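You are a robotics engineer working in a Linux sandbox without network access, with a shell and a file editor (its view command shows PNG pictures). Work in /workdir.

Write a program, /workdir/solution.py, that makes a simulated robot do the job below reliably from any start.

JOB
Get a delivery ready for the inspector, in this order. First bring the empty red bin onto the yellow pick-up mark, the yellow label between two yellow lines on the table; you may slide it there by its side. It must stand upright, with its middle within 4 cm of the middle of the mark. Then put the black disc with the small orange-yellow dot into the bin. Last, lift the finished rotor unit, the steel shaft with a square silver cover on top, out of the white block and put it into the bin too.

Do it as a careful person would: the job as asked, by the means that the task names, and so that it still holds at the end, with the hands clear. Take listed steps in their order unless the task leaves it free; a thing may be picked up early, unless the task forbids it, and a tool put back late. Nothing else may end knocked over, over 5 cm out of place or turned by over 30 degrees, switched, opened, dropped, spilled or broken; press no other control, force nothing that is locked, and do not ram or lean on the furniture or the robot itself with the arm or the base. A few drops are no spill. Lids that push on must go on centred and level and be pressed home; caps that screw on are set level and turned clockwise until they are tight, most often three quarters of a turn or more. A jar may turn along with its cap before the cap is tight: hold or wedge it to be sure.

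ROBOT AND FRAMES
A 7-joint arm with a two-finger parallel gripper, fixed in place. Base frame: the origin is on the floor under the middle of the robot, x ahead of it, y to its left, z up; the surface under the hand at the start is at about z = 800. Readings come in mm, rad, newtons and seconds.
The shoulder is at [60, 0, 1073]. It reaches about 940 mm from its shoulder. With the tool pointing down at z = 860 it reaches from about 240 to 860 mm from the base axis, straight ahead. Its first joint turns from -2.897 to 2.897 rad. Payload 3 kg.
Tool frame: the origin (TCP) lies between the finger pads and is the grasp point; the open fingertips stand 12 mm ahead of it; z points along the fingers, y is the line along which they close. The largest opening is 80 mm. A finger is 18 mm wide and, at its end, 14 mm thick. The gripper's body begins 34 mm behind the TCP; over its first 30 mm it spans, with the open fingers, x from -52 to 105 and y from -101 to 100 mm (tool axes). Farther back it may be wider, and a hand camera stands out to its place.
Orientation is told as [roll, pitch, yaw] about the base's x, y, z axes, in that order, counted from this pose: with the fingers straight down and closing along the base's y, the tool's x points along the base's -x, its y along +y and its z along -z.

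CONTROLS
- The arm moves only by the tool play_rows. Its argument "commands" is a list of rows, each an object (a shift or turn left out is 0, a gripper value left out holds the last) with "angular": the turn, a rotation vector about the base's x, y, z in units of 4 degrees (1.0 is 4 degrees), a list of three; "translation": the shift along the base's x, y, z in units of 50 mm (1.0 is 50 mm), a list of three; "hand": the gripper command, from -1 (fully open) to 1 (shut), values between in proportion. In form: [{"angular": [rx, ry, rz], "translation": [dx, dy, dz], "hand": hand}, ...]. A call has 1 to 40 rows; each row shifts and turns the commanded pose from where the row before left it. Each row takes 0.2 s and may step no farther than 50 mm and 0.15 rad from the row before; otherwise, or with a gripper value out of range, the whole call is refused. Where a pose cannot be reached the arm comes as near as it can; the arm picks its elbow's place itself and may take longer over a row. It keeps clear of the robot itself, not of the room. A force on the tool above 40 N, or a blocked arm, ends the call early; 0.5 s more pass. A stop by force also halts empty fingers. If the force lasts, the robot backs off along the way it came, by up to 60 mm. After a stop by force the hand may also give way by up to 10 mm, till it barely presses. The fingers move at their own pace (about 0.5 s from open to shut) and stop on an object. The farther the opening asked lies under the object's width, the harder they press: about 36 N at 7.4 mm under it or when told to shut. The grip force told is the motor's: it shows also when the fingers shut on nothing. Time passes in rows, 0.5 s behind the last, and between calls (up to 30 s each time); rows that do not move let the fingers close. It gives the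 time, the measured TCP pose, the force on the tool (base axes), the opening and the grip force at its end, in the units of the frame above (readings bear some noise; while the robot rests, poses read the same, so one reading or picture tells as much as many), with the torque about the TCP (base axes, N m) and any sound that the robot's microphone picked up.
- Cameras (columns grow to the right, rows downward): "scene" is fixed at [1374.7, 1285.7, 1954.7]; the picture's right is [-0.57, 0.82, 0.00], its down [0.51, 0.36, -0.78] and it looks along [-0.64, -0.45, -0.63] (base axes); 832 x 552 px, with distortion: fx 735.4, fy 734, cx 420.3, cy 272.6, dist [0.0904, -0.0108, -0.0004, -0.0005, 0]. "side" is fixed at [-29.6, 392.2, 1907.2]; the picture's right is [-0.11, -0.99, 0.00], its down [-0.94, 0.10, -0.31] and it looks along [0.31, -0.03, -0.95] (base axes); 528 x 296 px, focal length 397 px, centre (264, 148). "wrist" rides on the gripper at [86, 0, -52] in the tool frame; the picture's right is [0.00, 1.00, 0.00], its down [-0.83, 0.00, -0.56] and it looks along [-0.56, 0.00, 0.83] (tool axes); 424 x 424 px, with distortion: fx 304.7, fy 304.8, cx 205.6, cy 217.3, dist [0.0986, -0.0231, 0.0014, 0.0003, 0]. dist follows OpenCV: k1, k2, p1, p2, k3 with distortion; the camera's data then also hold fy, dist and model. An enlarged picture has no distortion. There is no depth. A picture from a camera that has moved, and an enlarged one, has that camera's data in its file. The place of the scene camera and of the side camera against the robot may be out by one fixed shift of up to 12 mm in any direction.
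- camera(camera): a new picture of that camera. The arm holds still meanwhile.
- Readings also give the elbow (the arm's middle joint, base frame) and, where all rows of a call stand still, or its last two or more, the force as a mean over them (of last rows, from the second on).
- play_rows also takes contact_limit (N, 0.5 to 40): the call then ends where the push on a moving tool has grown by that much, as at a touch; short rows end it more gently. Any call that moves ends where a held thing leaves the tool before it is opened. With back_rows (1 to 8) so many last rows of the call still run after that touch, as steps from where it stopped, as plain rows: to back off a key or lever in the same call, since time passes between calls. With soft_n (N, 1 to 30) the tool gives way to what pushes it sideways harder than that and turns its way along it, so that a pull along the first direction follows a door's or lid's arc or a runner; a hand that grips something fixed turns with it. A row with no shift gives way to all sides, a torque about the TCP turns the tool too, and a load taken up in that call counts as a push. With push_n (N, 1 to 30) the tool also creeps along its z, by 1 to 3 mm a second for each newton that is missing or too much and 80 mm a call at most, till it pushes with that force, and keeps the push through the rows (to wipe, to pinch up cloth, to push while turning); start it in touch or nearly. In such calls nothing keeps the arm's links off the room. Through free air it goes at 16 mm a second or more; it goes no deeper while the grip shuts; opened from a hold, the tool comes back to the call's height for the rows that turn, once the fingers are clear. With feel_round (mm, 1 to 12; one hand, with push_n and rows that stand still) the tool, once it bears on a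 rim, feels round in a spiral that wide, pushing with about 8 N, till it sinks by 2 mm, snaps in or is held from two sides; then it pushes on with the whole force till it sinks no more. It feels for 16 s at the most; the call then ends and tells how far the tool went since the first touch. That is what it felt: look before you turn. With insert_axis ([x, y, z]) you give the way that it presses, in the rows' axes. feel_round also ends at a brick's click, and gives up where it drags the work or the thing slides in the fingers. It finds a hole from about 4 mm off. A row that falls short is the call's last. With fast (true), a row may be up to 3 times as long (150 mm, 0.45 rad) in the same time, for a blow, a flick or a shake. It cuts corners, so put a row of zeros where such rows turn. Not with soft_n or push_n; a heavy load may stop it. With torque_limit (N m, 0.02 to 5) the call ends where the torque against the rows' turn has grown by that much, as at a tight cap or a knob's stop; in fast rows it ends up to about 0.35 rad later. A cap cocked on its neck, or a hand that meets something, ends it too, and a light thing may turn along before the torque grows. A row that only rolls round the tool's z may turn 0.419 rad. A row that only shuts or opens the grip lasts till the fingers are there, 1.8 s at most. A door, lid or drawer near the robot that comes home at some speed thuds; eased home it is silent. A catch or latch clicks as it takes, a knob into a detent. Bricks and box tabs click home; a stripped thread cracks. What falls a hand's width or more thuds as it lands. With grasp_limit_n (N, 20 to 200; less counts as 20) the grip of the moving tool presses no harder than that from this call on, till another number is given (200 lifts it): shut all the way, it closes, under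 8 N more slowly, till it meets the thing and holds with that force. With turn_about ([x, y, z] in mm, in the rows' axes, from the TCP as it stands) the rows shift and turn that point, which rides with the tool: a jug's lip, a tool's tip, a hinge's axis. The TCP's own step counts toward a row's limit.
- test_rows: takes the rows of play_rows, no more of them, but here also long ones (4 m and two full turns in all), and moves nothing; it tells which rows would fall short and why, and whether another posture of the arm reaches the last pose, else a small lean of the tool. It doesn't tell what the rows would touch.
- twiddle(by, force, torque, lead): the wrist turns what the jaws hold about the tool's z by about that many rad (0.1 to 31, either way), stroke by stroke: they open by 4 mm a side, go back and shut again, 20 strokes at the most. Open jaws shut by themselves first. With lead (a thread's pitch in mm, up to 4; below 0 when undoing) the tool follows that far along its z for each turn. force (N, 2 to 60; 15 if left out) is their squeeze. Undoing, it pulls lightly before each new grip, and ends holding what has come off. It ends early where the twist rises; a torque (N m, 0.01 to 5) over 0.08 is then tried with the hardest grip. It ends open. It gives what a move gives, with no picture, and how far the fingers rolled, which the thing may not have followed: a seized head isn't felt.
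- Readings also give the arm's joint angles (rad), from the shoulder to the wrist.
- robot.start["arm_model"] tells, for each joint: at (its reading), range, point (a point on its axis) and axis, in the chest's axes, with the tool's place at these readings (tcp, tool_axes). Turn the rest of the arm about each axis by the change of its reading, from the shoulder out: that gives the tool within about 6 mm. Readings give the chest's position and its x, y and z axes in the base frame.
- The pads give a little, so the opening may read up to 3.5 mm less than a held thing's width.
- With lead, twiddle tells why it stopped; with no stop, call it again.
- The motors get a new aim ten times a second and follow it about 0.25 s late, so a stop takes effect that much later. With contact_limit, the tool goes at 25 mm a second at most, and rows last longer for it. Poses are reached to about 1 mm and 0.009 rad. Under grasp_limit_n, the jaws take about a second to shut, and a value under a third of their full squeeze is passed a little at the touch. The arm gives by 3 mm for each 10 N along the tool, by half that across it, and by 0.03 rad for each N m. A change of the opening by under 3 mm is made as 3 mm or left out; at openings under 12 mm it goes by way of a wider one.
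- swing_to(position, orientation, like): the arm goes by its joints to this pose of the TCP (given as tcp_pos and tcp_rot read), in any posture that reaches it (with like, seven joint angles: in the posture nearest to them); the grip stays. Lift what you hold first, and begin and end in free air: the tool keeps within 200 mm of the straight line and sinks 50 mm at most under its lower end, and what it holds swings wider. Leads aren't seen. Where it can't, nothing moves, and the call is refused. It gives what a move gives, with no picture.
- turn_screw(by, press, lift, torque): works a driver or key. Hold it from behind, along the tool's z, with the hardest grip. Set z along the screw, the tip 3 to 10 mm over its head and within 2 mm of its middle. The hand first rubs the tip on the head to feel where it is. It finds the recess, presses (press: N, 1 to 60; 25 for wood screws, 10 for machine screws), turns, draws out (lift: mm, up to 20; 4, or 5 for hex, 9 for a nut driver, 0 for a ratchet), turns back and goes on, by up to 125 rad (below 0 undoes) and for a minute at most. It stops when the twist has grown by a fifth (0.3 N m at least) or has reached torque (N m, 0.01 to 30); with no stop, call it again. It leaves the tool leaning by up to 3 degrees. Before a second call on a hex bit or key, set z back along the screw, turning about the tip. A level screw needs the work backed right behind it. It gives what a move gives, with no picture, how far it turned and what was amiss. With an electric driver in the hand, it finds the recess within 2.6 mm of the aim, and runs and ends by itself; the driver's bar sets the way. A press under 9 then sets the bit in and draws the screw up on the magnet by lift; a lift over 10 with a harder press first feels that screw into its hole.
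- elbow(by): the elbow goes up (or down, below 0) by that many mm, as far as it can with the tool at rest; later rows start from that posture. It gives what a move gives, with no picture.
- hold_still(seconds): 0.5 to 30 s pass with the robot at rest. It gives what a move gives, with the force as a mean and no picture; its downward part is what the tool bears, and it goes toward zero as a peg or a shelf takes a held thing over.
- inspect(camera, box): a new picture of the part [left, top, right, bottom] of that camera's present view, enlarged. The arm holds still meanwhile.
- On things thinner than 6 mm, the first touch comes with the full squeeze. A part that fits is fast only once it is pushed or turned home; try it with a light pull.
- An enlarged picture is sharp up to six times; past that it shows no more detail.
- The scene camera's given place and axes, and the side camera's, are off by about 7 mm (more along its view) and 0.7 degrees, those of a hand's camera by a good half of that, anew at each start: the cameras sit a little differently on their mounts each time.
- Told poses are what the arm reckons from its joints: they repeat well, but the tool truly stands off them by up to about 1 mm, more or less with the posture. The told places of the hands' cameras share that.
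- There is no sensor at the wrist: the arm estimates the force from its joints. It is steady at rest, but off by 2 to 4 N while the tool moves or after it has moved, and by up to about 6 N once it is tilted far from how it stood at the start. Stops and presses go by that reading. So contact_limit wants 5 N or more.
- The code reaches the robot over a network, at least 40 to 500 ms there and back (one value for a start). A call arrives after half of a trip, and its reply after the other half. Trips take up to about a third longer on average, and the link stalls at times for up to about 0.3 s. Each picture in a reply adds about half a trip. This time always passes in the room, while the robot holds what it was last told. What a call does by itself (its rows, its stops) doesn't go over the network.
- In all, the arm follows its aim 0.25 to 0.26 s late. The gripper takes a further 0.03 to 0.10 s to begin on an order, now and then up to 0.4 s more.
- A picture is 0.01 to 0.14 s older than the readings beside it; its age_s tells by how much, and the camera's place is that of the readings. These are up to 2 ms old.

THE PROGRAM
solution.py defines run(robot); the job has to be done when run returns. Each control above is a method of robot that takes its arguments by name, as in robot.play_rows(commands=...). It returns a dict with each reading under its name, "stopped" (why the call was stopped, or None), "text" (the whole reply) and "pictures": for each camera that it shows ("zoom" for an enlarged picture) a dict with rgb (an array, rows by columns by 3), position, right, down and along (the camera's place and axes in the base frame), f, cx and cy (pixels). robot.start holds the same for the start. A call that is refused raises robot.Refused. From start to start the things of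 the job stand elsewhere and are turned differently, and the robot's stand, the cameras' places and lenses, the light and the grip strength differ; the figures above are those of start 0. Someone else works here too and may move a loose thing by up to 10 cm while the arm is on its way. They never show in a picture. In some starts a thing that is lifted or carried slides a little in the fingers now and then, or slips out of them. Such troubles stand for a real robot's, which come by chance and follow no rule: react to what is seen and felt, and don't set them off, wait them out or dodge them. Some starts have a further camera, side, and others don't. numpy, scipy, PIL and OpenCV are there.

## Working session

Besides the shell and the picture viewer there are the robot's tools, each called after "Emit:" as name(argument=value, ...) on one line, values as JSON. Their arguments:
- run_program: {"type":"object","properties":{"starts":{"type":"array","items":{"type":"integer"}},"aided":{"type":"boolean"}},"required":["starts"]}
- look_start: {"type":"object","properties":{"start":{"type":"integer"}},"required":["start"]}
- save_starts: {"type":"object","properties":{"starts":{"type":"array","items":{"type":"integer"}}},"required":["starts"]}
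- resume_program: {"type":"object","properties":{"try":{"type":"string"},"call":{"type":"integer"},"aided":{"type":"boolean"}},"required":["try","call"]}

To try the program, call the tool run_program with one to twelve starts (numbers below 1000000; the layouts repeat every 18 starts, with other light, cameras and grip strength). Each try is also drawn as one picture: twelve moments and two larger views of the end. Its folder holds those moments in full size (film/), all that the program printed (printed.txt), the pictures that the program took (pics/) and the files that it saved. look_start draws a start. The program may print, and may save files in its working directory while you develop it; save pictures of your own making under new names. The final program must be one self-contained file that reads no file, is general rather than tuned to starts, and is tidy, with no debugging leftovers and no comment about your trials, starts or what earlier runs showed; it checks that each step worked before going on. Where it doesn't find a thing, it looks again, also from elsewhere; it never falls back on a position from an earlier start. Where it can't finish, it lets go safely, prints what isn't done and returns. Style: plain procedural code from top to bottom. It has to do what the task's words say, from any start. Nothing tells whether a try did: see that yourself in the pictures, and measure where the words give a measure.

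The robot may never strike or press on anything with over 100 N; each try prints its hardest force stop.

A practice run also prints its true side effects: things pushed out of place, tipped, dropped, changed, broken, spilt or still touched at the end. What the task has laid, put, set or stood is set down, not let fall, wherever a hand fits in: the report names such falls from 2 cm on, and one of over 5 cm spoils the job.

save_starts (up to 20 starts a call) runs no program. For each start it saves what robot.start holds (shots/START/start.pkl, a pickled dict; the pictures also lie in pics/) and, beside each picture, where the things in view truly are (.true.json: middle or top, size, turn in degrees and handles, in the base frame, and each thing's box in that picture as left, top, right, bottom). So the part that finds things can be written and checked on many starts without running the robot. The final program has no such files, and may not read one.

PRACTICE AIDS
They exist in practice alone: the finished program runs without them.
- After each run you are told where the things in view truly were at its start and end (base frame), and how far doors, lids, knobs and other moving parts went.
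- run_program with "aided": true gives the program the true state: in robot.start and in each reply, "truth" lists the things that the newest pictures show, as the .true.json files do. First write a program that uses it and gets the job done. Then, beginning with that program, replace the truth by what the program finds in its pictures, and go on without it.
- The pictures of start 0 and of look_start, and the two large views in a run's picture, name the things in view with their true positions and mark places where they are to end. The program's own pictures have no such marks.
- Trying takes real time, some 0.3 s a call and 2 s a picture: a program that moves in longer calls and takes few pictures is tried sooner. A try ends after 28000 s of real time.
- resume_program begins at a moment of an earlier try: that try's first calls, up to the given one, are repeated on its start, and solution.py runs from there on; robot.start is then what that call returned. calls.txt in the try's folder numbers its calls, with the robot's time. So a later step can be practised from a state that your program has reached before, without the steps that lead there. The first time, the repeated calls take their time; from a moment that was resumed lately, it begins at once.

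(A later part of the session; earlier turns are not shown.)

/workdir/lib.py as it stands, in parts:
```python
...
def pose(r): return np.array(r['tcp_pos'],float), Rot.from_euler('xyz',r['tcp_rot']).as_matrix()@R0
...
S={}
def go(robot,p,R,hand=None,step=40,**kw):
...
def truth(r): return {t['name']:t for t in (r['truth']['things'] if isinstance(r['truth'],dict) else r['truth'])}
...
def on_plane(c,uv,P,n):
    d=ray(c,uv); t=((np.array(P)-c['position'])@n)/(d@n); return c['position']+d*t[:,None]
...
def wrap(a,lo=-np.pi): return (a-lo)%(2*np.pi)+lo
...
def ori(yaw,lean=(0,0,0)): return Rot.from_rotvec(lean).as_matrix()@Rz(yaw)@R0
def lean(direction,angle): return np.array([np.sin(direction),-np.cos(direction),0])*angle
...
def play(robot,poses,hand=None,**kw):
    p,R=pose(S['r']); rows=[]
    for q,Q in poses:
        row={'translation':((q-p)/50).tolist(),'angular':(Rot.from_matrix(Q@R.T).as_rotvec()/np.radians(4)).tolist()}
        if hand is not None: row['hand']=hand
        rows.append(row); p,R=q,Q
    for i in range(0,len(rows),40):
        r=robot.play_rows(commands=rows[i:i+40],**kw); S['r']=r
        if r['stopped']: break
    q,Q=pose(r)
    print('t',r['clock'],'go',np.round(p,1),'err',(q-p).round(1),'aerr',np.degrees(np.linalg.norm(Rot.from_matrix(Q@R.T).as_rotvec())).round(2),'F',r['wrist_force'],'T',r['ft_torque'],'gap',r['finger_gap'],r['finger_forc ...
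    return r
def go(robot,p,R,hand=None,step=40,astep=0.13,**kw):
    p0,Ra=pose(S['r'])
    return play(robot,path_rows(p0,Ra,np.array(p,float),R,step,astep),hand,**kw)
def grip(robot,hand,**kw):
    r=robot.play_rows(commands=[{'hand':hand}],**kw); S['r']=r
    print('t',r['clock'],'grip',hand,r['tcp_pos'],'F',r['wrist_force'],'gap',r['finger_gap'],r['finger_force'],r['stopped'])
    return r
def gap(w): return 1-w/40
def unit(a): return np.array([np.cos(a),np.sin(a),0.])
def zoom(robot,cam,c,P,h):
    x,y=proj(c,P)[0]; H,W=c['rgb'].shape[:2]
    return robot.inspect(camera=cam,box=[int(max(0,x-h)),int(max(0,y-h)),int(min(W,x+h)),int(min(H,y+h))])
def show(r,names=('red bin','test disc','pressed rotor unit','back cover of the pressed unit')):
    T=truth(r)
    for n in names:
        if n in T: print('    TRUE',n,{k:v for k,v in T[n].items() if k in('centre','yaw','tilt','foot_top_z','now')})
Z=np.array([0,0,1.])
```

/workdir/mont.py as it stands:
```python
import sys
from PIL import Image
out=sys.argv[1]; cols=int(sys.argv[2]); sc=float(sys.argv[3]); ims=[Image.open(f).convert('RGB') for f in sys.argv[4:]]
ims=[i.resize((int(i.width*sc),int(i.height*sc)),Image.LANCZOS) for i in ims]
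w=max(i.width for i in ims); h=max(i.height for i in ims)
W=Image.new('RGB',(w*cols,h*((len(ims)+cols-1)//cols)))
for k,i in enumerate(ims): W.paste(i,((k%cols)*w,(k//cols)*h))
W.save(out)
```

```bash
cd /workdir; for d in $(ls -d runs/* | tail -2); do echo $d; cut -c1-200 $d/printed.txt | grep -v "850\.\]"; done
```

```text
runs/005_start0
t 2.2 go [ 211.  284. 1020.] err [ 0.  -0.4 -0.1] aerr 0.41 F [0.1, 0.8, 1.0] T [-0.09, 0.12, 0.06] gap 79.9 0.1 None []
t 6.6 go [211.  284.  813.5] err [ 0.5  0.2 -0.5] aerr 0.29 F [-0.1, 1.4, 0.9] T [-0.06, 0.06, 0.15] gap 79.9 0.0 None []
t 8.7 grip 1 [211.5, 283.7, 813.0] F [0.8, 0.4, 0.9] gap 59.1 36.2 None
t 12.1 go [211. 284. 900.] err [ 0.4 -0.8  0.2] aerr 0.18 F [-0.3, 0.3, -2.7] T [-0.04, 0.03, -0.14] gap 59.1 35.0 None []
    TRUE test disc {'centre': [211.0, 283.0, 893.0], 'yaw': 129.0, 'tilt': 0, 'foot_top_z': [887.0, 899.0]}
t 14.1 go [211. 284. 830.] err [-0.6  0.6 -0.5] aerr 0.4 F [-0.1, 0.0, -1.3] T [0.03, 0.09, 0.12] gap 59.1 35.3 None []
t 15.7 go [211.  284.  813.5] err [0.8 0.6 0.1] aerr 0.18 F [-0.2, 0.3, -1.1] T [0.0, 0.09, 0.12] gap 59.1 35.8 None []
t 17.1 grip -1 [211.8, 284.6, 813.8] F [-0.3, 0.4, 0.8] gap 79.9 0.1 None
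t 18.7 go [211. 284. 900.] err [ 0.2 -0.8 -0.6] aerr 0.14 F [-0.5, -1.5, -0.4] T [0.04, -0.11, -0.11] gap 79.9 0.0 None []
    TRUE test disc {'centre': [212.0, 284.0, 806.0], 'yaw': 129.0, 'tilt': 0, 'foot_top_z': [800.0, 811.0]}
t 23.1 go [212.  284.  813.5] err [-0.1  0.7 -0.4] aerr 0.3 F [-1.1, 0.1, 0.4] T [-0.14, -0.11, 0.19] gap 79.9 0.1 None []
t 25.0 grip 1 [211.9, 284.5, 813.3] F [-0.2, 0.1, -0.4] gap 59.1 36.3 None
t 26.6 go [212. 284. 900.] err [ 0.2 -0.1  0. ] aerr 0.16 F [0.0, 0.3, -3.5] T [-0.22, 0.13, -0.13] gap 59.1 36.0 None []
    TRUE test disc {'centre': [212.0, 283.0, 893.0], 'yaw': 130.0, 'tilt': 0, 'foot_top_z': [887.0, 899.0]}
t 28.7 go [212. 284. 830.] err [ 0.7 -0.5  0.8] aerr 0.18 F [0.5, 0.2, -2.9] T [-0.15, 0.05, 0.15] gap 59.1 35.7 None []
t 30.7 go [212.  284.  813.5] err [-0.7  0.8  0.2] aerr 0.42 F [0.0, 0.2, -2.0] T [-0.11, 0.07, -0.12] gap 59.1 36.4 stopped in row 1: the force on the tool changed by as much as was asked; the comman
t 32.0 grip -1 [211.4, 284.8, 813.9] F [-0.1, 0.0, -0.1] gap 79.9 0.0 None
t 33.6 go [212. 284. 900.] err [ 0.1 -0.7 -0.8] aerr 0.29 F [0.6, 0.6, -0.6] T [-0.02, 0.09, -0.04] gap 79.9 0.0 None []
    TRUE test disc {'centre': [211.0, 285.0, 806.0], 'yaw': 130.0, 'tilt': 0, 'foot_top_z': [800.0, 811.0]}
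t 38.2 go [211.  285.  813.5] err [ 0.  -0.1 -0.5] aerr 0.44 F [0.2, 1.0, 0.1] T [-0.13, -0.01, 0.15] gap 79.9 0.1 None []
t 40.1 grip 1 [211.2, 284.8, 813.0] F [1.0, 1.0, 0.1] gap 58.7 35.9 None
t 41.8 go [211. 285. 900.] err [0.  0.2 0.3] aerr 0.31 F [0.3, 0.2, -3.2] T [0.03, 0.17, 0.0] gap 58.7 35.8 None []
    TRUE test disc {'centre': [210.0, 285.0, 893.0], 'yaw': 130.0, 'tilt': 1, 'foot_top_z': [887.0, 899.0]}
t 43.9 go [211. 285. 830.] err [-0.3 -0.3  0.8] aerr 0.26 F [-0.8, -0.3, -2.4] T [-0.04, 0.05, 0.18] gap 58.7 35.5 None []
t 45.9 go [211.  285.  813.5] err [ 0.3  0.  -0.6] aerr 0.33 F [-2.5, -2.2, 6.0] T [0.03, 0.23, 0.25] gap 58.7 35.1 stopped in row 1: the force on the tool changed by as much as was asked; the command
t 47.3 grip -1 [211.4, 285.1, 812.9] F [-0.6, -0.2, 0.5] gap 79.9 0.0 None
t 48.9 go [211. 285. 900.] err [-0.1  0.3  0.6] aerr 0.27 F [0.0, -1.0, -0.5] T [0.09, 0.08, -0.22] gap 79.9 0.0 None []
    TRUE test disc {'centre': [210.0, 285.0, 806.0], 'yaw': 130.0, 'tilt': 0, 'foot_top_z': [800.0, 811.0]}
runs/005_start9
t 2.0 go [ 240.  332. 1020.] err [-0.6 -0.3 -0.3] aerr 0.23 F [-0.8, -0.5, 0.8] T [0.04, -0.03, 0.11] gap 80.0 0.2 None []
t 6.1 go [240.  332.  813.5] err [0. 0. 8.] aerr 0.52 F [-0.4, -0.3, -1.2] T [-0.04, -0.03, -0.03] gap 80.0 0.1 stopped in row 1: the force on the tool changed by as much as was asked; the commanded p
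t 7.5 grip 1 [240.2, 333.3, 823.8] F [0.4, -1.6, -0.8] gap 0.0 26.2 stopped in row 1: the force on the tool passed its limit at 40 N (the readings are from after the stop); the commanded pose is now t
t 10.3 go [240. 332. 900.] err [0.7 0.7 0.2] aerr 0.19 F [0.2, 0.4, -1.8] T [-0.04, -0.05, 0.12] gap 0.0 26.7 None ['stops so far: 1, the hardest at 40 N']
    TRUE test disc {'centre': [260.0, 324.0, 806.0], 'yaw': 137.0, 'tilt': 0, 'foot_top_z': [800.0, 811.0]}
t 12.0 grip -1 [240.6, 332.8, 900.1] F [0.2, 0.4, -1.9] gap 80.0 0.0 None
t 12.9 go [240. 332. 900.] err [-0.2  0.3  0.4] aerr 0.32 F [0.4, 0.3, -2.1] T [-0.11, -0.03, 0.06] gap 80.0 0.1 None ['stops so far: 1, the hardest at 40 N']
    TRUE test disc {'centre': [260.0, 324.0, 806.0], 'yaw': 137.0, 'tilt': 0, 'foot_top_z': [800.0, 811.0]}
t 16.6 go [260.  324.  813.5] err [ 0.  -0.4 -0.4] aerr 0.36 F [0.1, -0.4, 0.7] T [0.11, 0.07, 0.16] gap 80.0 0.1 None ['stops so far: 1, the hardest at 40 N']
t 18.2 grip 1 [259.7, 323.6, 812.9] F [0.3, -0.3, 0.5] gap 58.6 34.9 None
t 19.5 go [260. 324. 900.] err [ 0.4 -0.2 -0.1] aerr 0.45 F [-0.4, -1.1, -3.3] T [0.02, 0.0, 0.13] gap 58.3 33.9 None ['stops so far: 1, the hardest at 40 N']
    TRUE test disc {'centre': [261.0, 324.0, 889.0], 'yaw': 135.0, 'tilt': 1, 'foot_top_z': [883.0, 895.0]}
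t 20.9 go [260. 324. 830.] err [-0.1  0.3  0.5] aerr 0.54 F [0.7, -1.1, -1.8] T [0.07, 0.07, 0.05] gap 58.3 33.4 None ['stops so far: 1, the hardest at 40 N']
t 22.6 go [260.  324.  813.5] err [0.4 1.1 3.6] aerr 0.38 F [-0.1, -0.6, -2.3] T [0.06, 0.08, 0.02] gap 58.3 33.7 stopped in row 1: the force on the tool changed by as much as was asked; the commanded
t 23.7 grip -1 [260.4, 325.1, 817.3] F [-0.1, -0.7, -0.3] gap 80.0 0.1 None
t 25.0 go [260. 324. 900.] err [-0.6 -1.2 -0.1] aerr 0.18 F [-0.6, 0.0, 0.1] T [-0.03, -0.13, -0.11] gap 80.0 0.0 None ['stops so far: 1, the hardest at 40 N']
    TRUE test disc {'centre': [260.0, 325.0, 806.0], 'yaw': 136.0, 'tilt': 0, 'foot_top_z': [800.0, 811.0]}
t 28.7 go [260.  325.  813.5] err [ 0.5  0.1 -0.1] aerr 0.33 F [-1.8, -1.1, -0.6] T [0.17, -0.26, 0.12] gap 80.0 0.0 None ['stops so far: 1, the hardest at 40 N']
t 30.3 grip 1 [260.4, 325.0, 813.4] F [-1.6, -0.7, -0.7] gap 58.6 35.1 None
t 31.6 go [260. 325. 900.] err [ 0.7 -0.3  0.1] aerr 0.25 F [0.9, -1.1, -3.0] T [0.14, 0.05, -0.01] gap 58.6 35.0 None ['stops so far: 1, the hardest at 40 N']
    TRUE test disc {'centre': [260.0, 324.0, 892.0], 'yaw': 135.0, 'tilt': 0, 'foot_top_z': [886.0, 898.0]}
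t 33.1 go [260. 325. 830.] err [-0.9  0.9  0.2] aerr 0.35 F [-0.8, -0.1, -2.3] T [0.03, -0.13, 0.04] gap 58.6 35.1 None ['stops so far: 1, the hardest at 40 N']
t 34.5 go [260.  325.  813.5] err [ 0.4 -0.4 -0.3] aerr 0.41 F [-1.4, -1.2, -2.6] T [0.07, -0.22, 0.18] gap 58.6 35.3 None ['stops so far: 1, the hardest at 40 N']
t 35.6 grip -1 [260.4, 324.6, 813.3] F [-1.2, -1.2, -0.9] gap 79.5 0.1 None
t 37.0 go [260. 325. 900.] err [ 0.2 -0.1  0.4] aerr 0.15 F [-0.4, -0.4, 0.4] T [0.01, -0.09, 0.03] gap 79.5 0.1 None ['stops so far: 1, the hardest at 40 N']
    TRUE test disc {'centre': [260.0, 324.0, 806.0], 'yaw': 136.0, 'tilt': 0, 'foot_top_z': [800.0, 811.0]}
```

```bash
cd /workdir; python3 - <<'E'
s=open('lib.py').read()
a=s.index("    print('t',r['clock'],'go'"); b=s.index("\n",a)
s=s[:a]+"    if S.get('v',1) or r['stopped']: print(r['clock'],'go',np.round(p).astype(int),'err',(q-p).round(1),'F',r['wrist_force'],'T',r['ft_torque'],'gap',r['finger_gap'],(r['stopped'] or '')[:60],'REACH' if 'out of reach' in r['text'] else '')"+s[b:]
s=s.replace("print('    TRUE',n,{k:v for k,v in T[n].items() if k in('centre','yaw','tilt','foot_top_z','now')})","print('    TRUE',n[:12],*[v for k,v in T[n].items() if k in('centre','yaw','tilt','foot_top_z','now')])")
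open('lib.py','w').write(s)
E
cat > body.py <<'E'
def run(robot):
    S['r']=robot.start; S['v']=0
    T=truth(robot.start)
    c=robot.start['pictures']['scene']
    b=np.array(T['red bin']['centre']); by=np.radians(T['red bin']['yaw'])+np.pi/2
    m=np.array(T['yellow pick-up mark']['top']); out=np.radians(T['yellow pick-up mark']['yaw'])+np.pi/2
    by=out+wrap(2*(by-out))/2
    g=b-unit(by)*116; g[2]=880
    R=ori(by+np.pi/2)
    go(robot,[g[0],g[1],1050],R,hand=gap(40))
    go(robot,g+Z*40,R); go(robot,g,R,contact_limit=10)
    grip(robot,1); 
    go(robot,g+Z*30,R,step=10)
    h=m-unit(out)*(116+10); h[2]=910
    R=ori(out+np.pi/2)
    go(robot,h,R,step=25)
    h[2]=880
    go(robot,h,R,contact_limit=10)
    grip(robot,gap(40))
    go(robot,h+Z*150,R)
    r=zoom(robot,'scene',c,m,100)
    b=np.array(truth(r)['red bin']['centre'])
    u=np.array(truth(r)['pressed rotor unit']['centre'])
    S['v']=1
    N=['pressed rotor unit','back cover of the pressed unit','red bin']
    e=unit(out); R=ori(out)
    g=u+e*15; g[2]=1030
    go(robot,g,R,hand=-1)
    g[2]=980; go(robot,g,R)
    robot.camera(camera='wrist')
    g[2]=948; go(robot,g,R,contact_limit=8)
    robot.camera(camera='wrist')
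    grip(robot,1)
    g[2]=1030; go(robot,g,R,step=8)
    S['r']=r=robot.hold_still(seconds=1); print(r['wrist_force'],r['ft_torque'])
    show(zoom(robot,'scene',c,u+Z*100,70),N[:2])
    robot.camera(camera='wrist')
    g[2]=1070; go(robot,g,R,step=20)
    tip=b+e*65; tip[2]=925
    def at(tip,a):   # TCP with the unit leaning by a
        return tip+Z*(142*np.cos(a)+15*np.sin(a))-e*(142*np.sin(a)-15*np.cos(a))
    a=np.radians(35); Rt=ori(out,lean(out,a))
    go(robot,at(tip,a),Rt,step=20,astep=0.06)
    show(zoom(robot,'scene',c,m+Z*100,100),N[:2])
    tip[2]=830; go(robot,at(tip,a),Rt,step=15)
    tip[2]=805; go(robot,at(tip,a),Rt,contact_limit=6)
    show(zoom(robot,'scene',c,m+Z*100,100),N)
    tip[2]=809
    for a2,t in ((45,30),(55,20),(65,10),(72,0),(77,0)):
        p=at(tip,np.radians(a2)); p[2]=max(p[2],868)
        go(robot,p,ori(out,lean(out,np.radians(t))),step=5,astep=0.04,contact_limit=15)
        show(zoom(robot,'scene',c,m+Z*100,100),N[:1])
    robot.camera(camera='wrist')
    grip(robot,-1)
    p[2]=980; go(robot,p,R,step=8)
    show(robot.camera(camera='wrist'),N)
E
cat lib.py body.py > solution.py
```

```text
(no output)
```

Emit:
run_program(starts=[0], aided=true)

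```text
start 0: the program ran to its end; ended at 69 s after 40 calls; force stops 0; side effects: none; picture: runs/006_start0/film.png
truly, at the start (base frame, mm): red bin middle [327.0, 630.0, 850.0], turned -42.0 degrees; yellow pick-up mark top [546.0, 603.0, 800.0], turned -45.0 degrees; test disc middle [211.0, 284.0, 806.0], turned 129.0 degrees; pressed rotor unit middle [110.0, 635.0, 886.0], turned -45.0 degrees; arbor press ram middle [643.0, 361.0, 1123.0], slid to 0.0 (shut 0.0, open 39.0); arbor press lever middle [680.0, 333.0, 1228.0], turned to -0.0 degrees (shut 0.0, open 90.0); bench scale middle [427.0, 224.0, 809.0], turned -45.0 degrees; back cover of the pressed unit middle [110.0, 635.0, 949.0], turned to 0.0 degrees (shut 0.0, open 360.0); bench scale tare button middle [405.0, 124.0, 819.0], slid to -0.0 (shut 0.0, open 2.0)
truly, at the end (base frame, mm): red bin middle [492.0, 559.0, 850.0], turned -43.0 degrees; yellow pick-up mark top [546.0, 603.0, 800.0], turned -45.0 degrees; test disc middle [211.0, 284.0, 806.0], turned 129.0 degrees; pressed rotor unit middle [110.0, 635.0, 886.0], turned -45.0 degrees; arbor press ram middle [643.0, 361.0, 1123.0], slid to 0.0 (shut 0.0, open 39.0); bench scale middle [427.0, 224.0, 809.0], turned -45.0 degrees; arbor press lever middle [680.0, 333.0, 1228.0], turned to -0.0 degrees (shut 0.0, open 90.0); back cover of the pressed unit middle [110.0, 635.0, 949.0], turned to 2.6 degrees (shut 0.0, open 360.0); white unit stand middle [110.0, 635.0, 834.0], turned -45.0 degrees; red emergency stop middle [155.0, 785.0, 858.0], slid to 0.0 (shut 0.0, open 8.0)
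truly, parts that move: arbor press ram slides from 0 (shut) to 39 (open) mm: 0 at the start, 0 to 0 on the way, 0 at the end; arbor press lever turns from 0 (shut) to 90 (open) degrees: -0 at the start, -0 to -0 on the way, -0 at the end; back cover of the pressed unit turns from 0 (shut) to 360 (open) degrees: 0 at the start, 0 to 2.6 on the way, 2.6 at the end; bench scale tare button slides from 0 (shut) to 2 (open) mm: -0 at the start, -0 to -0 on the way, -0 at the end; red emergency stop slides from 0 (shut) to 8 (open) mm: 0 at the start, 0 to 0 on the way, 0 at the end; press power switch turns from 0 (shut) to 90 (open) degrees: 90 at the start, 90 to 90 on the way, 90 at the end; counter reset button slides from 0 (shut) to 4 (open) mm: -0 at the start, -0 to -0 on the way, -0 at the end; press button slides from 0 (shut) to 4 (open) mm: -0 at the start, -0 to -0 on the way, -0 at the end
3] gap 39.9 0.1 None
24.2 go [ 121  646 1030] err [ 1.7  0.5 -0.1] F [0.1, 0.3, -0.9] T [-0.1, 0.1, 0.06] gap 79.9  
25.5 go [121 646 980] err [-0.6 -0.2 -0.3] F [0.7, 1.0, -0.1] T [-0.15, 0.23, 0.26] gap 79.9  
28.1 go [121 646 948] err [-0.3  0.3 21.7] F [0.4, -0.7, 0.5] T [-0.05, 0.05, 0.17] gap 79.9 stopped in row 1: the force on the tool changed by as much a 
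t 30.3 grip 1 [120.4, 646.1, 969.8] F [0.1, 0.2, -0.5] gap 0.0 27.6 None
32.9 go [ 121  646 1030] err [-0.5 -0.6 -0.2] F [0.4, 0.2, -0.4] T [-0.11, 0.27, -0.22] gap 0.0  
[0.4, 0.2, -0.5] [-0.12, 0.27, -0.23]
    TRUE pressed roto [110.0, 635.0, 886.0] -45.0 0 [806.0, 966.0]
    TRUE back cover o [110.0, 635.0, 949.0] 2.6
37.8 go [ 121  646 1070] err [ 0.4  0.2 -0.2] F [0.3, 0.6, -1.2] T [-0.03, 0.06, 0.01] gap 0.0  
43.0 go [ 535  593 1050] err [-0.8  0.   1. ] F [-0.1, 1.2, 0.9] T [-0.25, 0.1, 0.08] gap 0.0  
    TRUE pressed roto [110.0, 635.0, 886.0] -45.0 0 [806.0, 966.0]
    TRUE back cover o [110.0, 635.0, 949.0] 2.6
46.1 go [535 593 955] err [0.1 0.2 0.7] F [1.0, 0.8, 1.1] T [-0.17, 0.25, 0.15] gap 0.0  
48.0 go [535 593 930] err [ 0.4  0.1 -0.1] F [0.8, 0.0, 1.8] T [-0.12, 0.25, 0.2] gap 0.0  
    TRUE pressed roto [110.0, 635.0, 886.0] -45.0 0 [806.0, 966.0]
    TRUE back cover o [110.0, 635.0, 949.0] 2.6
    TRUE red bin [480.0, 571.0, 850.0] -43.0 0 [800.0, 900.0]
50.7 go [520 578 920] err [-1.  -0.3 -0.3] F [1.5, 0.2, 0.2] T [-0.16, 0.24, 0.21] gap 0.0  
    TRUE pressed roto [110.0, 635.0, 886.0] -45.0 0 [806.0, 966.0]
53.4 go [508 566 903] err [0.7 0.3 0.1] F [0.4, 1.2, 1.1] T [-0.17, 0.24, 0.09] gap 0.0  
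    TRUE pressed roto [110.0, 635.0, 886.0] -45.0 0 [806.0, 966.0]
56.2 go [497 555 883] err [-0.1 -0.7 -0.5] F [1.0, 0.0, 0.5] T [-0.02, 0.22, 0.16] gap 0.0  
    TRUE pressed roto [110.0, 635.0, 886.0] -45.0 0 [806.0, 966.0]
59.1 go [492 550 868] err [1.  0.4 0.7] F [0.0, 0.5, -0.3] T [0.01, 0.16, -0.02] gap 0.0  
    TRUE pressed roto [110.0, 635.0, 886.0] -45.0 0 [806.0, 966.0]
61.2 go [489 547 868] err [-0.6 -0.   0.1] F [0.5, 0.9, -0.6] T [0.07, 0.25, 0.05] gap 0.0  
    TRUE pressed roto [110.0, 635.0, 886.0] -45.0 0 [806.0, 966.0]
t 64.2 grip -1 [488.0, 546.4, 867.9] F [0.7, 0.1, -0.5] gap 79.9 0.0 None
68.1 go [489 547 980] err [-0.8 -0.1 -0.1] F [-0.9, 1.5, -1.5] T [-0.07, 0.0, -0.05] gap 79.9  
    TRUE pressed roto [110.0, 635.0, 886.0] -45.0 0 [806.0, 966.0]
    TRUE back cover o [110.0, 635.0, 949.0] 2.6
    TRUE red bin [492.0, 559.0, 850.0] -43.0 0 [800.0, 900.0]
```

```bash
cd /workdir; ls runs/006_start0/pics/*.png | xargs -n1 basename | tr '\n' ' '; cd runs/006_start0/pics; w=($(ls *wrist.png)); z=($(ls *zoom.png)); python3 /workdir/mont.py /workdir/v/a.png 2 1.5 ${w[1]} ${w[2]};  python3 /workdir/mont.py /workdir/v/b.png 3 0.6 ${z[0]} ${z[2]} ${z[3]}
```

```text
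000_scene.png 000_side.png 000_wrist.png 013_zoom.png 017_wrist.png 019_wrist.png 024_zoom.png 025_wrist.png 030_zoom.png 034_zoom.png 036_zoom.png 039_zoom.png 041_zoom.png 044_zoom.png 046_zoom.png 047_wrist.png 051_wrist.png 
```

View /workdir/v/a.png

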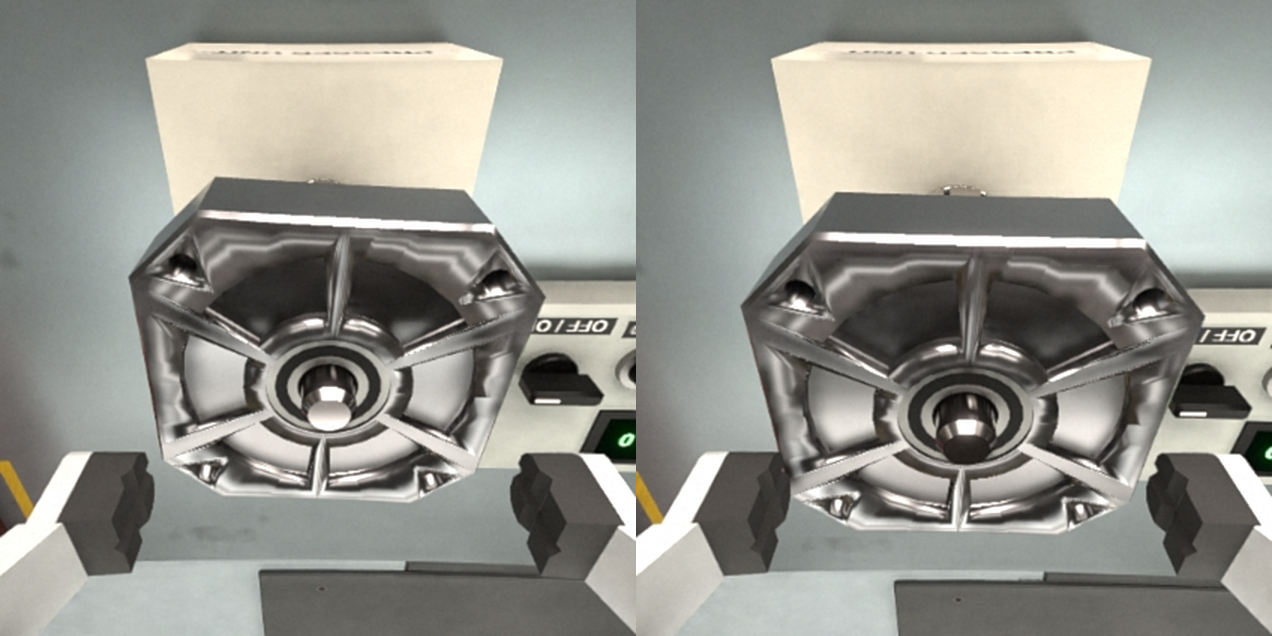

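View /workdir/v/b.png

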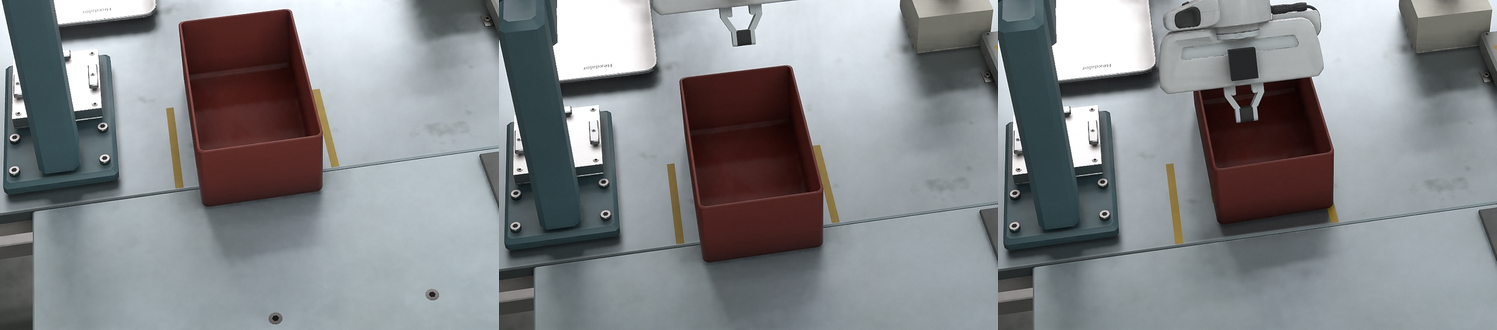

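```bash
cd /workdir
cat >> lib.py <<'E'
def loadcam(f):
    import json
    c={k:(np.array(v) if isinstance(v,list) else v) for k,v in json.load(open(f+'.json')).items()}
    c['rgb']=np.array(Image.open(f+'.png').convert('RGB')); return c
E
python3 - <<'E'
from lib import *
np.set_printoptions(precision=1,suppress=True)
c=loadcam('runs/006_start0/pics/017_wrist')
P=on_plane(c,np.array([(203,211),(492,226),(130,275),(545,297),(162,459),(476,470)])/1.5,[0,0,957],Z)
print(P)
for a,b in((0,1),(2,3),(4,5),(2,4),(3,5)):
    d=P[b]-P[a]; print(np.linalg.norm(d).round(1),np.degrees(np.arctan2(d[1],d[0])).round(1))
P=on_plane(c,np.array([(146,59),(502,59)])/1.5,[0,0,868],Z);d=P[1]-P[0]; print(np.linalg.norm(d).round(1),np.degrees(np.arctan2(d[1],d[0])).round(1))
E
sed -i 's/e=unit(out); R=ori(out)$/e=unit(out); R=ori(out-np.radians(4.5))/; s/g=u+e\*15; g\[2\]=1030/g=u+unit(out-np.radians(4.5))*15; g[2]=1030/' body.py
python3 - <<'E'
s=open('/workdir/body.py').read()
s=s.replace("    tip=b+e*65;","    b=np.array(truth(robot.camera(camera='wrist'))['red bin']['centre'])\n    tip=b+e*65;")
s=s.replace("    tip[2]=830; go(robot,at(tip,a),Rt,step=15)\n","    tip[2]=830; go(robot,at(tip,a),Rt,step=15,contact_limit=10)\n")
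open('/workdir/body.py','w').write(s)
E
cat lib.py body.py > solution.py
```

```text
[[ 91.3 592.  957. ]
 [ 58.7 628.3 957. ]
 [110.2 590.3 957. ]
 [ 59.5 647.1 957. ]
 [147.2 623.5 957. ]
 [ 95.9 679.7 957. ]]
48.8 132.0
76.2 131.8
76.1 132.4
49.8 42.0
48.9 41.8
107.4 135.1
```

```bash
cd /workdir; sed -i 's/np.radians(4.5)/np.radians(3.0)/g' body.py; cat lib.py body.py > solution.py
```

```text
(no output)
```

Emit:
run_program(starts=[0], aided=true)

```text
start 0: the program ran to its end; ended at 72 s after 41 calls; force stops 1, the hardest at 40 N; side effects: none; picture: runs/007_start0/film.png
truly, at the start (base frame, mm): red bin middle [327.0, 630.0, 850.0], turned -42.0 degrees; yellow pick-up mark top [546.0, 603.0, 800.0], turned -45.0 degrees; test disc middle [211.0, 284.0, 806.0], turned 129.0 degrees; pressed rotor unit middle [110.0, 635.0, 886.0], turned -45.0 degrees; arbor press ram middle [643.0, 361.0, 1123.0], slid to 0.0 (shut 0.0, open 39.0); arbor press lever middle [680.0, 333.0, 1228.0], turned to -0.0 degrees (shut 0.0, open 90.0); bench scale middle [427.0, 224.0, 809.0], turned -45.0 degrees; back cover of the pressed unit middle [110.0, 635.0, 949.0], turned to 0.0 degrees (shut 0.0, open 360.0); bench scale tare button middle [405.0, 124.0, 819.0], slid to -0.0 (shut 0.0, open 2.0)
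truly, at the end (base frame, mm): red bin middle [538.0, 597.0, 850.0], turned -45.0 degrees; yellow pick-up mark top [546.0, 603.0, 800.0], turned -45.0 degrees; test disc middle [211.0, 284.0, 806.0], turned 129.0 degrees; pressed rotor unit middle [110.0, 635.0, 886.0], turned -45.0 degrees; arbor press ram middle [643.0, 361.0, 1123.0], slid to 0.0 (shut 0.0, open 39.0); bench scale middle [427.0, 224.0, 809.0], turned -45.0 degrees; arbor press lever middle [680.0, 333.0, 1228.0], turned to -0.0 degrees (shut 0.0, open 90.0); back cover of the pressed unit middle [110.0, 635.0, 949.0], turned to -3.3 degrees (shut 0.0, open 360.0); white unit stand middle [110.0, 635.0, 834.0], turned -45.0 degrees; red emergency stop middle [155.0, 785.0, 858.0], slid to 0.0 (shut 0.0, open 8.0)
truly, parts that move: arbor press ram slides from 0 (shut) to 39 (open) mm: 0 at the start, 0 to 0 on the way, 0 at the end; arbor press lever turns from 0 (shut) to 90 (open) degrees: -0 at the start, -0 to -0 on the way, -0 at the end; back cover of the pressed unit turns from 0 (shut) to 360 (open) degrees: 0 at the start, -3.3 to 0.9 on the way, -3.3 at the end; bench scale tare button slides from 0 (shut) to 2 (open) mm: -0 at the start, -0 to -0 on the way, -0 at the end; red emergency stop slides from 0 (shut) to 8 (open) mm: 0 at the start, 0 to 0 on the way, 0 at the end; press power switch turns from 0 (shut) to 90 (open) degrees: 90 at the start, 90 to 90 on the way, 90 at the end; counter reset button slides from 0 (shut) to 4 (open) mm: -0 at the start, -0 to -0 on the way, -0 at the end; press button slides from 0 (shut) to 4 (open) mm: -0 at the start, -0 to -0 on the way, -0 at the end
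 F [0.7, 1.3, 0.3] T [-0.22, 0.22, 0.14] gap 79.9  
28.2 go [121 645 948] err [ 0.4  0.6 21.7] F [0.9, 0.3, 1.0] T [-0.13, 0.26, 0.31] gap 79.9 stopped in row 1: the force on the tool changed by as much a 
t 30.3 grip 1 [121.6, 645.1, 969.8] F [0.1, 0.2, 0.8] gap 24.4 0.1 stopped in row 1: the force on the tool passed its limit at 40 N (the readings are from after the stop); the commanded pose is now the measured one
32.9 go [ 121  645 1030] err [-0.1 -0.3  0. ] F [0.1, 0.0, -0.8] T [-0.06, 0.27, -0.18] gap 24.4  
[0.0, 0.0, -0.7] [-0.07, 0.26, -0.19]
    TRUE pressed roto [110.0, 635.0, 886.0] -45.0 0 [806.0, 966.0]
    TRUE back cover o [110.0, 635.0, 949.0] -3.3
37.8 go [ 121  645 1070] err [-0.3  0.2  0.5] F [0.1, 0.3, -0.8] T [-0.01, 0.07, -0.01] gap 24.4  
43.7 go [ 535  594 1050] err [-1.3  1.5  0.2] F [0.8, 0.5, 0.8] T [-0.13, 0.22, 0.07] gap 24.4  
    TRUE pressed roto [110.0, 635.0, 886.0] -45.0 0 [806.0, 966.0]
    TRUE back cover o [110.0, 635.0, 949.0] -3.3
49.1 go [535 594 955] err [-0.1 -0.4 -0.8] F [0.6, -0.4, 1.1] T [-0.01, 0.2, 0.2] gap 24.4  
51.1 go [535 594 930] err [ 0.7 -0.5 -0.3] F [0.3, 0.6, 0.0] T [-0.14, 0.1, 0.18] gap 24.4  
    TRUE pressed roto [110.0, 635.0, 886.0] -45.0 0 [806.0, 966.0]
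    TRUE back cover o [110.0, 635.0, 949.0] -3.3
    TRUE red bin [538.0, 597.0, 850.0] -45.0 0 [800.0, 900.0]
53.9 go [520 579 920] err [0.1 0.5 0.7] F [0.1, 1.4, 1.0] T [-0.16, 0.22, -0.1] gap 24.4  
    TRUE pressed roto [110.0, 635.0, 886.0] -45.0 0 [806.0, 966.0]
56.8 go [508 567 903] err [-0.1 -0.2 -0.1] F [0.2, 0.4, -0.1] T [0.0, 0.23, 0.05] gap 24.4  
    TRUE pressed roto [110.0, 635.0, 886.0] -45.0 0 [806.0, 966.0]
59.4 go [497 556 883] err [-0.4  0.6 -0.2] F [-0.8, 0.1, 0.5] T [0.14, 0.07, 0.06] gap 24.4  
    TRUE pressed roto [110.0, 635.0, 886.0] -45.0 0 [806.0, 966.0]
62.1 go [492 551 868] err [-0.  -0.7 -0.5] F [0.7, 1.2, -0.7] T [0.04, 0.1, 0.07] gap 24.4  
    TRUE pressed roto [110.0, 635.0, 886.0] -45.0 0 [806.0, 966.0]
64.0 go [489 548 868] err [0.6 0.7 0.9] F [-0.4, 0.5, -0.8] T [0.15, 0.04, -0.08] gap 24.4  
    TRUE pressed roto [110.0, 635.0, 886.0] -45.0 0 [806.0, 966.0]
t 66.9 grip -1 [489.1, 548.0, 868.6] F [-0.4, 0.6, -0.8] gap 79.9 0.0 None
70.7 go [489 548 980] err [-0.2  0.6 -0.1] F [-0.1, 0.4, -1.4] T [-0.14, -0.01, -0.05] gap 79.9  
    TRUE pressed roto [110.0, 635.0, 886.0] -45.0 0 [806.0, 966.0]
    TRUE back cover o [110.0, 635.0, 949.0] -3.3
    TRUE red bin [538.0, 597.0, 850.0] -45.0 0 [800.0, 900.0]
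```

```bash
cd /workdir; cp body.py body_unit1.py; cat > body.py <<'E'
def run(robot):
    S['r']=robot.start; S['v']=0
    T=truth(robot.start)
    out=np.radians(T['yellow pick-up mark']['yaw'])+np.pi/2
    u=np.array(T['pressed rotor unit']['centre'])
    import io,contextlib
    go(robot,[u[0],u[1],1050],ori(out),hand=-1)
    now=0
    for off in (0,-1,-2,-3,1,2,3,0):
        a=out+np.radians(-3+now); R=ori(a); l=unit(a+np.pi/2)
        g=u+l*off; g[2]=976
        with contextlib.redirect_stdout(io.StringIO()):
            go(robot,g,R); g[2]=960; r=go(robot,g,R,contact_limit=6,step=4)
        p,Q=pose(r)
        print('off',off,'real',round((p-u)@l,1),'z',p[2],r['wrist_force'],r['ft_torque'],end=' ')
        g[2]=978; go(robot,g,R)
        now=truth(robot.camera(camera='wrist'))['back cover of the pressed unit']['now']; print('now',now)
    S['v']=1
    for off in (0,3,-3):
        a=out+np.radians(-3+now); R=ori(a); l=unit(a+np.pi/2)
        g=u+l*off+unit(a)*52; g[2]=980
        go(robot,g,R); g[2]=950; go(robot,g,R,contact_limit=6)
        g-=unit(a)*37; r=go(robot,g,R,contact_limit=20,step=5)
        show(robot.camera(camera='wrist'),['pressed rotor unit','back cover of the pressed unit','white unit stand'])
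        g=np.array(r['tcp_pos']); g[2]=980; go(robot,g,R,step=8)
        now=truth(robot.camera(camera='wrist'))['back cover of the pressed unit']['now']
E
cat lib.py body.py > solution.py
```

```text
(no output)
```

Emit:
run_program(starts=[0], aided=true)

```text
start 0: the program ran to its end; ended at 71 s after 51 calls; force stops 0; side effects: none; picture: runs/008_start0/film.png
truly, at the start (base frame, mm): red bin middle [327.0, 630.0, 850.0], turned -42.0 degrees; yellow pick-up mark top [546.0, 603.0, 800.0], turned -45.0 degrees; test disc middle [211.0, 284.0, 806.0], turned 129.0 degrees; pressed rotor unit middle [110.0, 635.0, 886.0], turned -45.0 degrees; arbor press ram middle [643.0, 361.0, 1123.0], slid to 0.0 (shut 0.0, open 39.0); arbor press lever middle [680.0, 333.0, 1228.0], turned to -0.0 degrees (shut 0.0, open 90.0); bench scale middle [427.0, 224.0, 809.0], turned -45.0 degrees; back cover of the pressed unit middle [110.0, 635.0, 949.0], turned to 0.0 degrees (shut 0.0, open 360.0); bench scale tare button middle [405.0, 124.0, 819.0], slid to -0.0 (shut 0.0, open 2.0)
truly, at the end (base frame, mm): red bin middle [327.0, 630.0, 850.0], turned -42.0 degrees; yellow pick-up mark top [546.0, 603.0, 800.0], turned -45.0 degrees; test disc middle [211.0, 284.0, 806.0], turned 129.0 degrees; pressed rotor unit middle [108.0, 636.0, 886.0], turned -54.0 degrees; back cover of the pressed unit middle [108.0, 636.0, 949.0], turned to -76.4 degrees (shut 0.0, open 360.0); white unit stand middle [110.0, 635.0, 834.0], turned -45.0 degrees; red emergency stop middle [155.0, 785.0, 858.0], slid to 0.0 (shut 0.0, open 8.0); press power switch middle [89.0, 796.0, 844.0], turned to 90.0 degrees (shut 0.0, open 90.0); counter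 reset button middle [51.0, 829.0, 839.0], slid to -0.0 (shut 0.0, open 4.0); press button middle [15.0, 864.0, 839.0], slid to -0.0 (shut 0.0, open 4.0); back button middle [-20.0, 899.0, 839.0], slid to -0.0 (shut 0.0, open 4.0); index button middle [-56.0, 935.0, 839.0], slid to -0.0 (shut 0.0, open 4.0)
truly, parts that move: arbor press ram slides from 0 (shut) to 39 (open) mm: 0 at the start, 0 to 0 on the way, 0 at the end; arbor press lever turns from 0 (shut) to 90 (open) degrees: -0 at the start, -0 to -0 on the way, -0 at the end; back cover of the pressed unit turns from 0 (shut) to 360 (open) degrees: 0 at the start, -76.4 to 2.8 on the way, -76.4 at the end; bench scale tare button slides from 0 (shut) to 2 (open) mm: -0 at the start, -0 to -0 on the way, -0 at the end; red emergency stop slides from 0 (shut) to 8 (open) mm: 0 at the start, 0 to 0 on the way, 0 at the end; press power switch turns from 0 (shut) to 90 (open) degrees: 90 at the start, 90 to 90 on the way, 90 at the end; counter reset button slides from 0 (shut) to 4 (open) mm: -0 at the start, -0 to -0 on the way, -0 at the end; press button slides from 0 (shut) to 4 (open) mm: -0 at the start, -0 to -0 on the way, -0 at the end
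off 0 real -1.1 z 969.7 [1.6, -1.2, 2.1] [0.01, 0.19, -0.04] now 2.8
off -1 real -0.1 z 970.0 [0.1, -0.2, -0.9] [-0.01, 0.15, 0.03] now 2.1
off -2 real -1.7 z 969.7 [-1.3, 0.1, 1.1] [0.02, -0.07, 0.1] now 2.0
off -3 real -2.5 z 970.1 [-0.1, 0.5, 0.4] [-0.13, 0.24, 0.21] now 1.2
off 1 real 0.9 z 969.9 [-0.3, -0.6, -0.1] [-0.14, 0.18, 0.09] now 1.6
off 2 real 1.8 z 969.8 [-0.2, -0.4, 0.8] [-0.24, 0.12, 0.0] now 1.9
off 3 real 2.8 z 969.8 [0.1, 0.6, 0.5] [-0.1, 0.15, 0.05] now 2.3
off 0 real -0.1 z 969.9 [0.0, -0.1, 0.5] [-0.12, 0.07, 0.06] now 2.1
43.2 go [147 671 980] err [ 0.1 -0.3  0.8] F [-0.4, -0.4, -1.0] T [-0.01, 0.04, -0.03] gap 79.9  
45.4 go [147 671 950] err [-0.1  0.1 -1.3] F [-0.7, -0.2, 0.4] T [-0.1, -0.11, 0.24] gap 79.9  
48.0 go [121 645 950] err [1.4 2.  3.7] F [4.2, 1.6, 2.7] T [0.04, 0.12, 0.1] gap 79.9  
    TRUE pressed roto [104.0, 633.0, 888.0] -41.0 7 [805.0, 972.0]
    TRUE back cover o [98.0, 629.0, 951.0] -12.6
    TRUE white unit s [110.0, 635.0, 834.0] -45.0 0 [800.0, 868.0]
50.4 go [122 647 980] err [-2.1 -1.5 -2.5] F [0.6, -0.6, -1.2] T [-0.11, 0.04, 0.05] gap 79.9  
53.1 go [161 648 980] err [ 0.8  0.6 -0.2] F [0.5, 0.1, -1.0] T [-0.13, -0.01, 0.04] gap 79.9  
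55.2 go [161 648 950] err [ 0.  -0.4 -0.6] F [-1.0, 0.2, 1.4] T [0.05, -0.05, 0.14] gap 79.9  
57.8 go [124 641 950] err [ 3.  -0.5  3.5] F [7.2, 0.3, 3.9] T [-0.16, -0.03, -0.01] gap 79.9  
    TRUE pressed roto [105.0, 638.0, 888.0] -46.0 6 [804.0, 972.0]
    TRUE back cover o [98.0, 638.0, 951.0] -42.1
    TRUE white unit s [110.0, 635.0, 834.0] -45.0 0 [800.0, 868.0]
60.2 go [127 640 980] err [-3.6  0.9 -2.3] F [0.0, 0.8, -0.2] T [-0.09, -0.04, -0.05] gap 79.9  
62.9 go [156 610 980] err [ 0.4 -1.1 -0.1] F [-0.6, 1.0, -1.0] T [-0.2, 0.01, -0.09] gap 79.9  
65.1 go [156 610 950] err [ 0.1 -0.1 -0.2] F [-0.6, 0.1, 1.0] T [-0.14, 0.0, 0.23] gap 79.9  
67.6 go [122 626 950] err [ 1.6 -0.3  2.1] F [4.7, -2.3, 4.5] T [0.12, 0.08, 0.03] gap 79.9  
    TRUE pressed roto [104.0, 638.0, 888.0] -53.0 6 [804.0, 972.0]
    TRUE back cover o [98.0, 641.0, 951.0] -71.8
    TRUE white unit s [110.0, 635.0, 834.0] -45.0 0 [800.0, 868.0]
70.1 go [124 626 980] err [-2.3  1.1 -2.1] F [0.8, 0.1, 0.0] T [0.02, 0.18, 0.02] gap 79.9
```

```bash
cd /workdir; head -9 $(ls -d runs/* | tail -1)/printed.txt
```

```text
off 0 real -1.1 z 969.7 [1.6, -1.2, 2.1] [0.01, 0.19, -0.04] now 2.8
off -1 real -0.1 z 970.0 [0.1, -0.2, -0.9] [-0.01, 0.15, 0.03] now 2.1
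off -2 real -1.7 z 969.7 [-1.3, 0.1, 1.1] [0.02, -0.07, 0.1] now 2.0
off -3 real -2.5 z 970.1 [-0.1, 0.5, 0.4] [-0.13, 0.24, 0.21] now 1.2
off 1 real 0.9 z 969.9 [-0.3, -0.6, -0.1] [-0.14, 0.18, 0.09] now 1.6
off 2 real 1.8 z 969.8 [-0.2, -0.4, 0.8] [-0.24, 0.12, 0.0] now 1.9
off 3 real 2.8 z 969.8 [0.1, 0.6, 0.5] [-0.1, 0.15, 0.05] now 2.3
off 0 real -0.1 z 969.9 [0.0, -0.1, 0.5] [-0.12, 0.07, 0.06] now 2.1
43.2 go [147 671 980] err [ 0.1 -0.3  0.8] F [-0.4, -0.4, -1.0] T [-0.01, 0.04, -0.03] gap 79.9  
```

```bash
cd /workdir
cat > body.py <<'E'
def run(robot):
    S['r']=robot.start; S['v']=0
    T=truth(robot.start)
    c=robot.start['pictures']['scene']
    b=np.array(T['red bin']['centre']); by=np.radians(T['red bin']['yaw'])+np.pi/2
    m=np.array(T['yellow pick-up mark']['top']); out=np.radians(T['yellow pick-up mark']['yaw'])+np.pi/2
    by=out+wrap(2*(by-out))/2
    g=b-unit(by)*116; g[2]=880
    R=ori(by+np.pi/2)
    go(robot,[g[0],g[1],1050],R,hand=gap(40))
    go(robot,g+Z*40,R); go(robot,g,R,contact_limit=10)
    grip(robot,1); 
    go(robot,g+Z*30,R,step=10)
    h=m-unit(out)*(116+10); h[2]=910
    R=ori(out+np.pi/2)
    go(robot,h,R,step=25)
    h[2]=880
    go(robot,h,R,contact_limit=10)
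    grip(robot,gap(40))
    go(robot,h+Z*200,R)
    r=zoom(robot,'scene',c,m,100)
    b=np.array(truth(r)['red bin']['centre'])
    u=np.array(truth(r)['pressed rotor unit']['centre'])
    S['v']=1
    N=['pressed rotor unit','back cover of the pressed unit','red bin']
    e=unit(out); left=unit(out+np.pi/2)
    Rh=ori(out,lean(out+np.pi/2,np.pi/2))
    g=u-left*33; g[2]=947
    J=lambda: print('   q',S['r']['joint angles'],S['r']['elbow'])
    go(robot,g-left*70+Z*120,ori(out),hand=gap(50)); J()
    go(robot,g-left*60+Z*60,Rh); J()
    go(robot,g-left*50,Rh); J()
    robot.camera(camera='wrist')
    go(robot,g,Rh,contact_limit=8); J()
    zoom(robot,'scene',c,u+Z*60,100)
    grip(robot,1)
    go(robot,g+Z*85,Rh,step=8); J()
    S['r']=r=robot.hold_still(seconds=1); print(r['wrist_force'],r['ft_torque'])
    show(zoom(robot,'scene',c,u+Z*100,100),N[:2])
    robot.camera(camera='wrist')
    p=g-left*90+Z*60
    go(robot,p,ori(out),astep=0.08); J()
    show(zoom(robot,'scene',c,p,100),N[:2])
    S['r']=r=robot.hold_still(seconds=1); print(r['wrist_force'],r['ft_torque'])
    p=b-e*60; p[2]=1000; R=ori(out+np.pi/2)
    go(robot,p,R,step=20,astep=0.08); J()
    show(robot.camera(camera='wrist'),N)
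    p[2]=900; go(robot,p,R,step=15)
    p[2]=868; go(robot,p,R,contact_limit=6)
    show(zoom(robot,'scene',c,m+Z*100,100),N)
    grip(robot,gap(45))
    p[2]=980; go(robot,p,R,step=8)
    show(robot.camera(camera='wrist'),N)
E
cat lib.py body.py > solution.py
```

```text
(no output)
```

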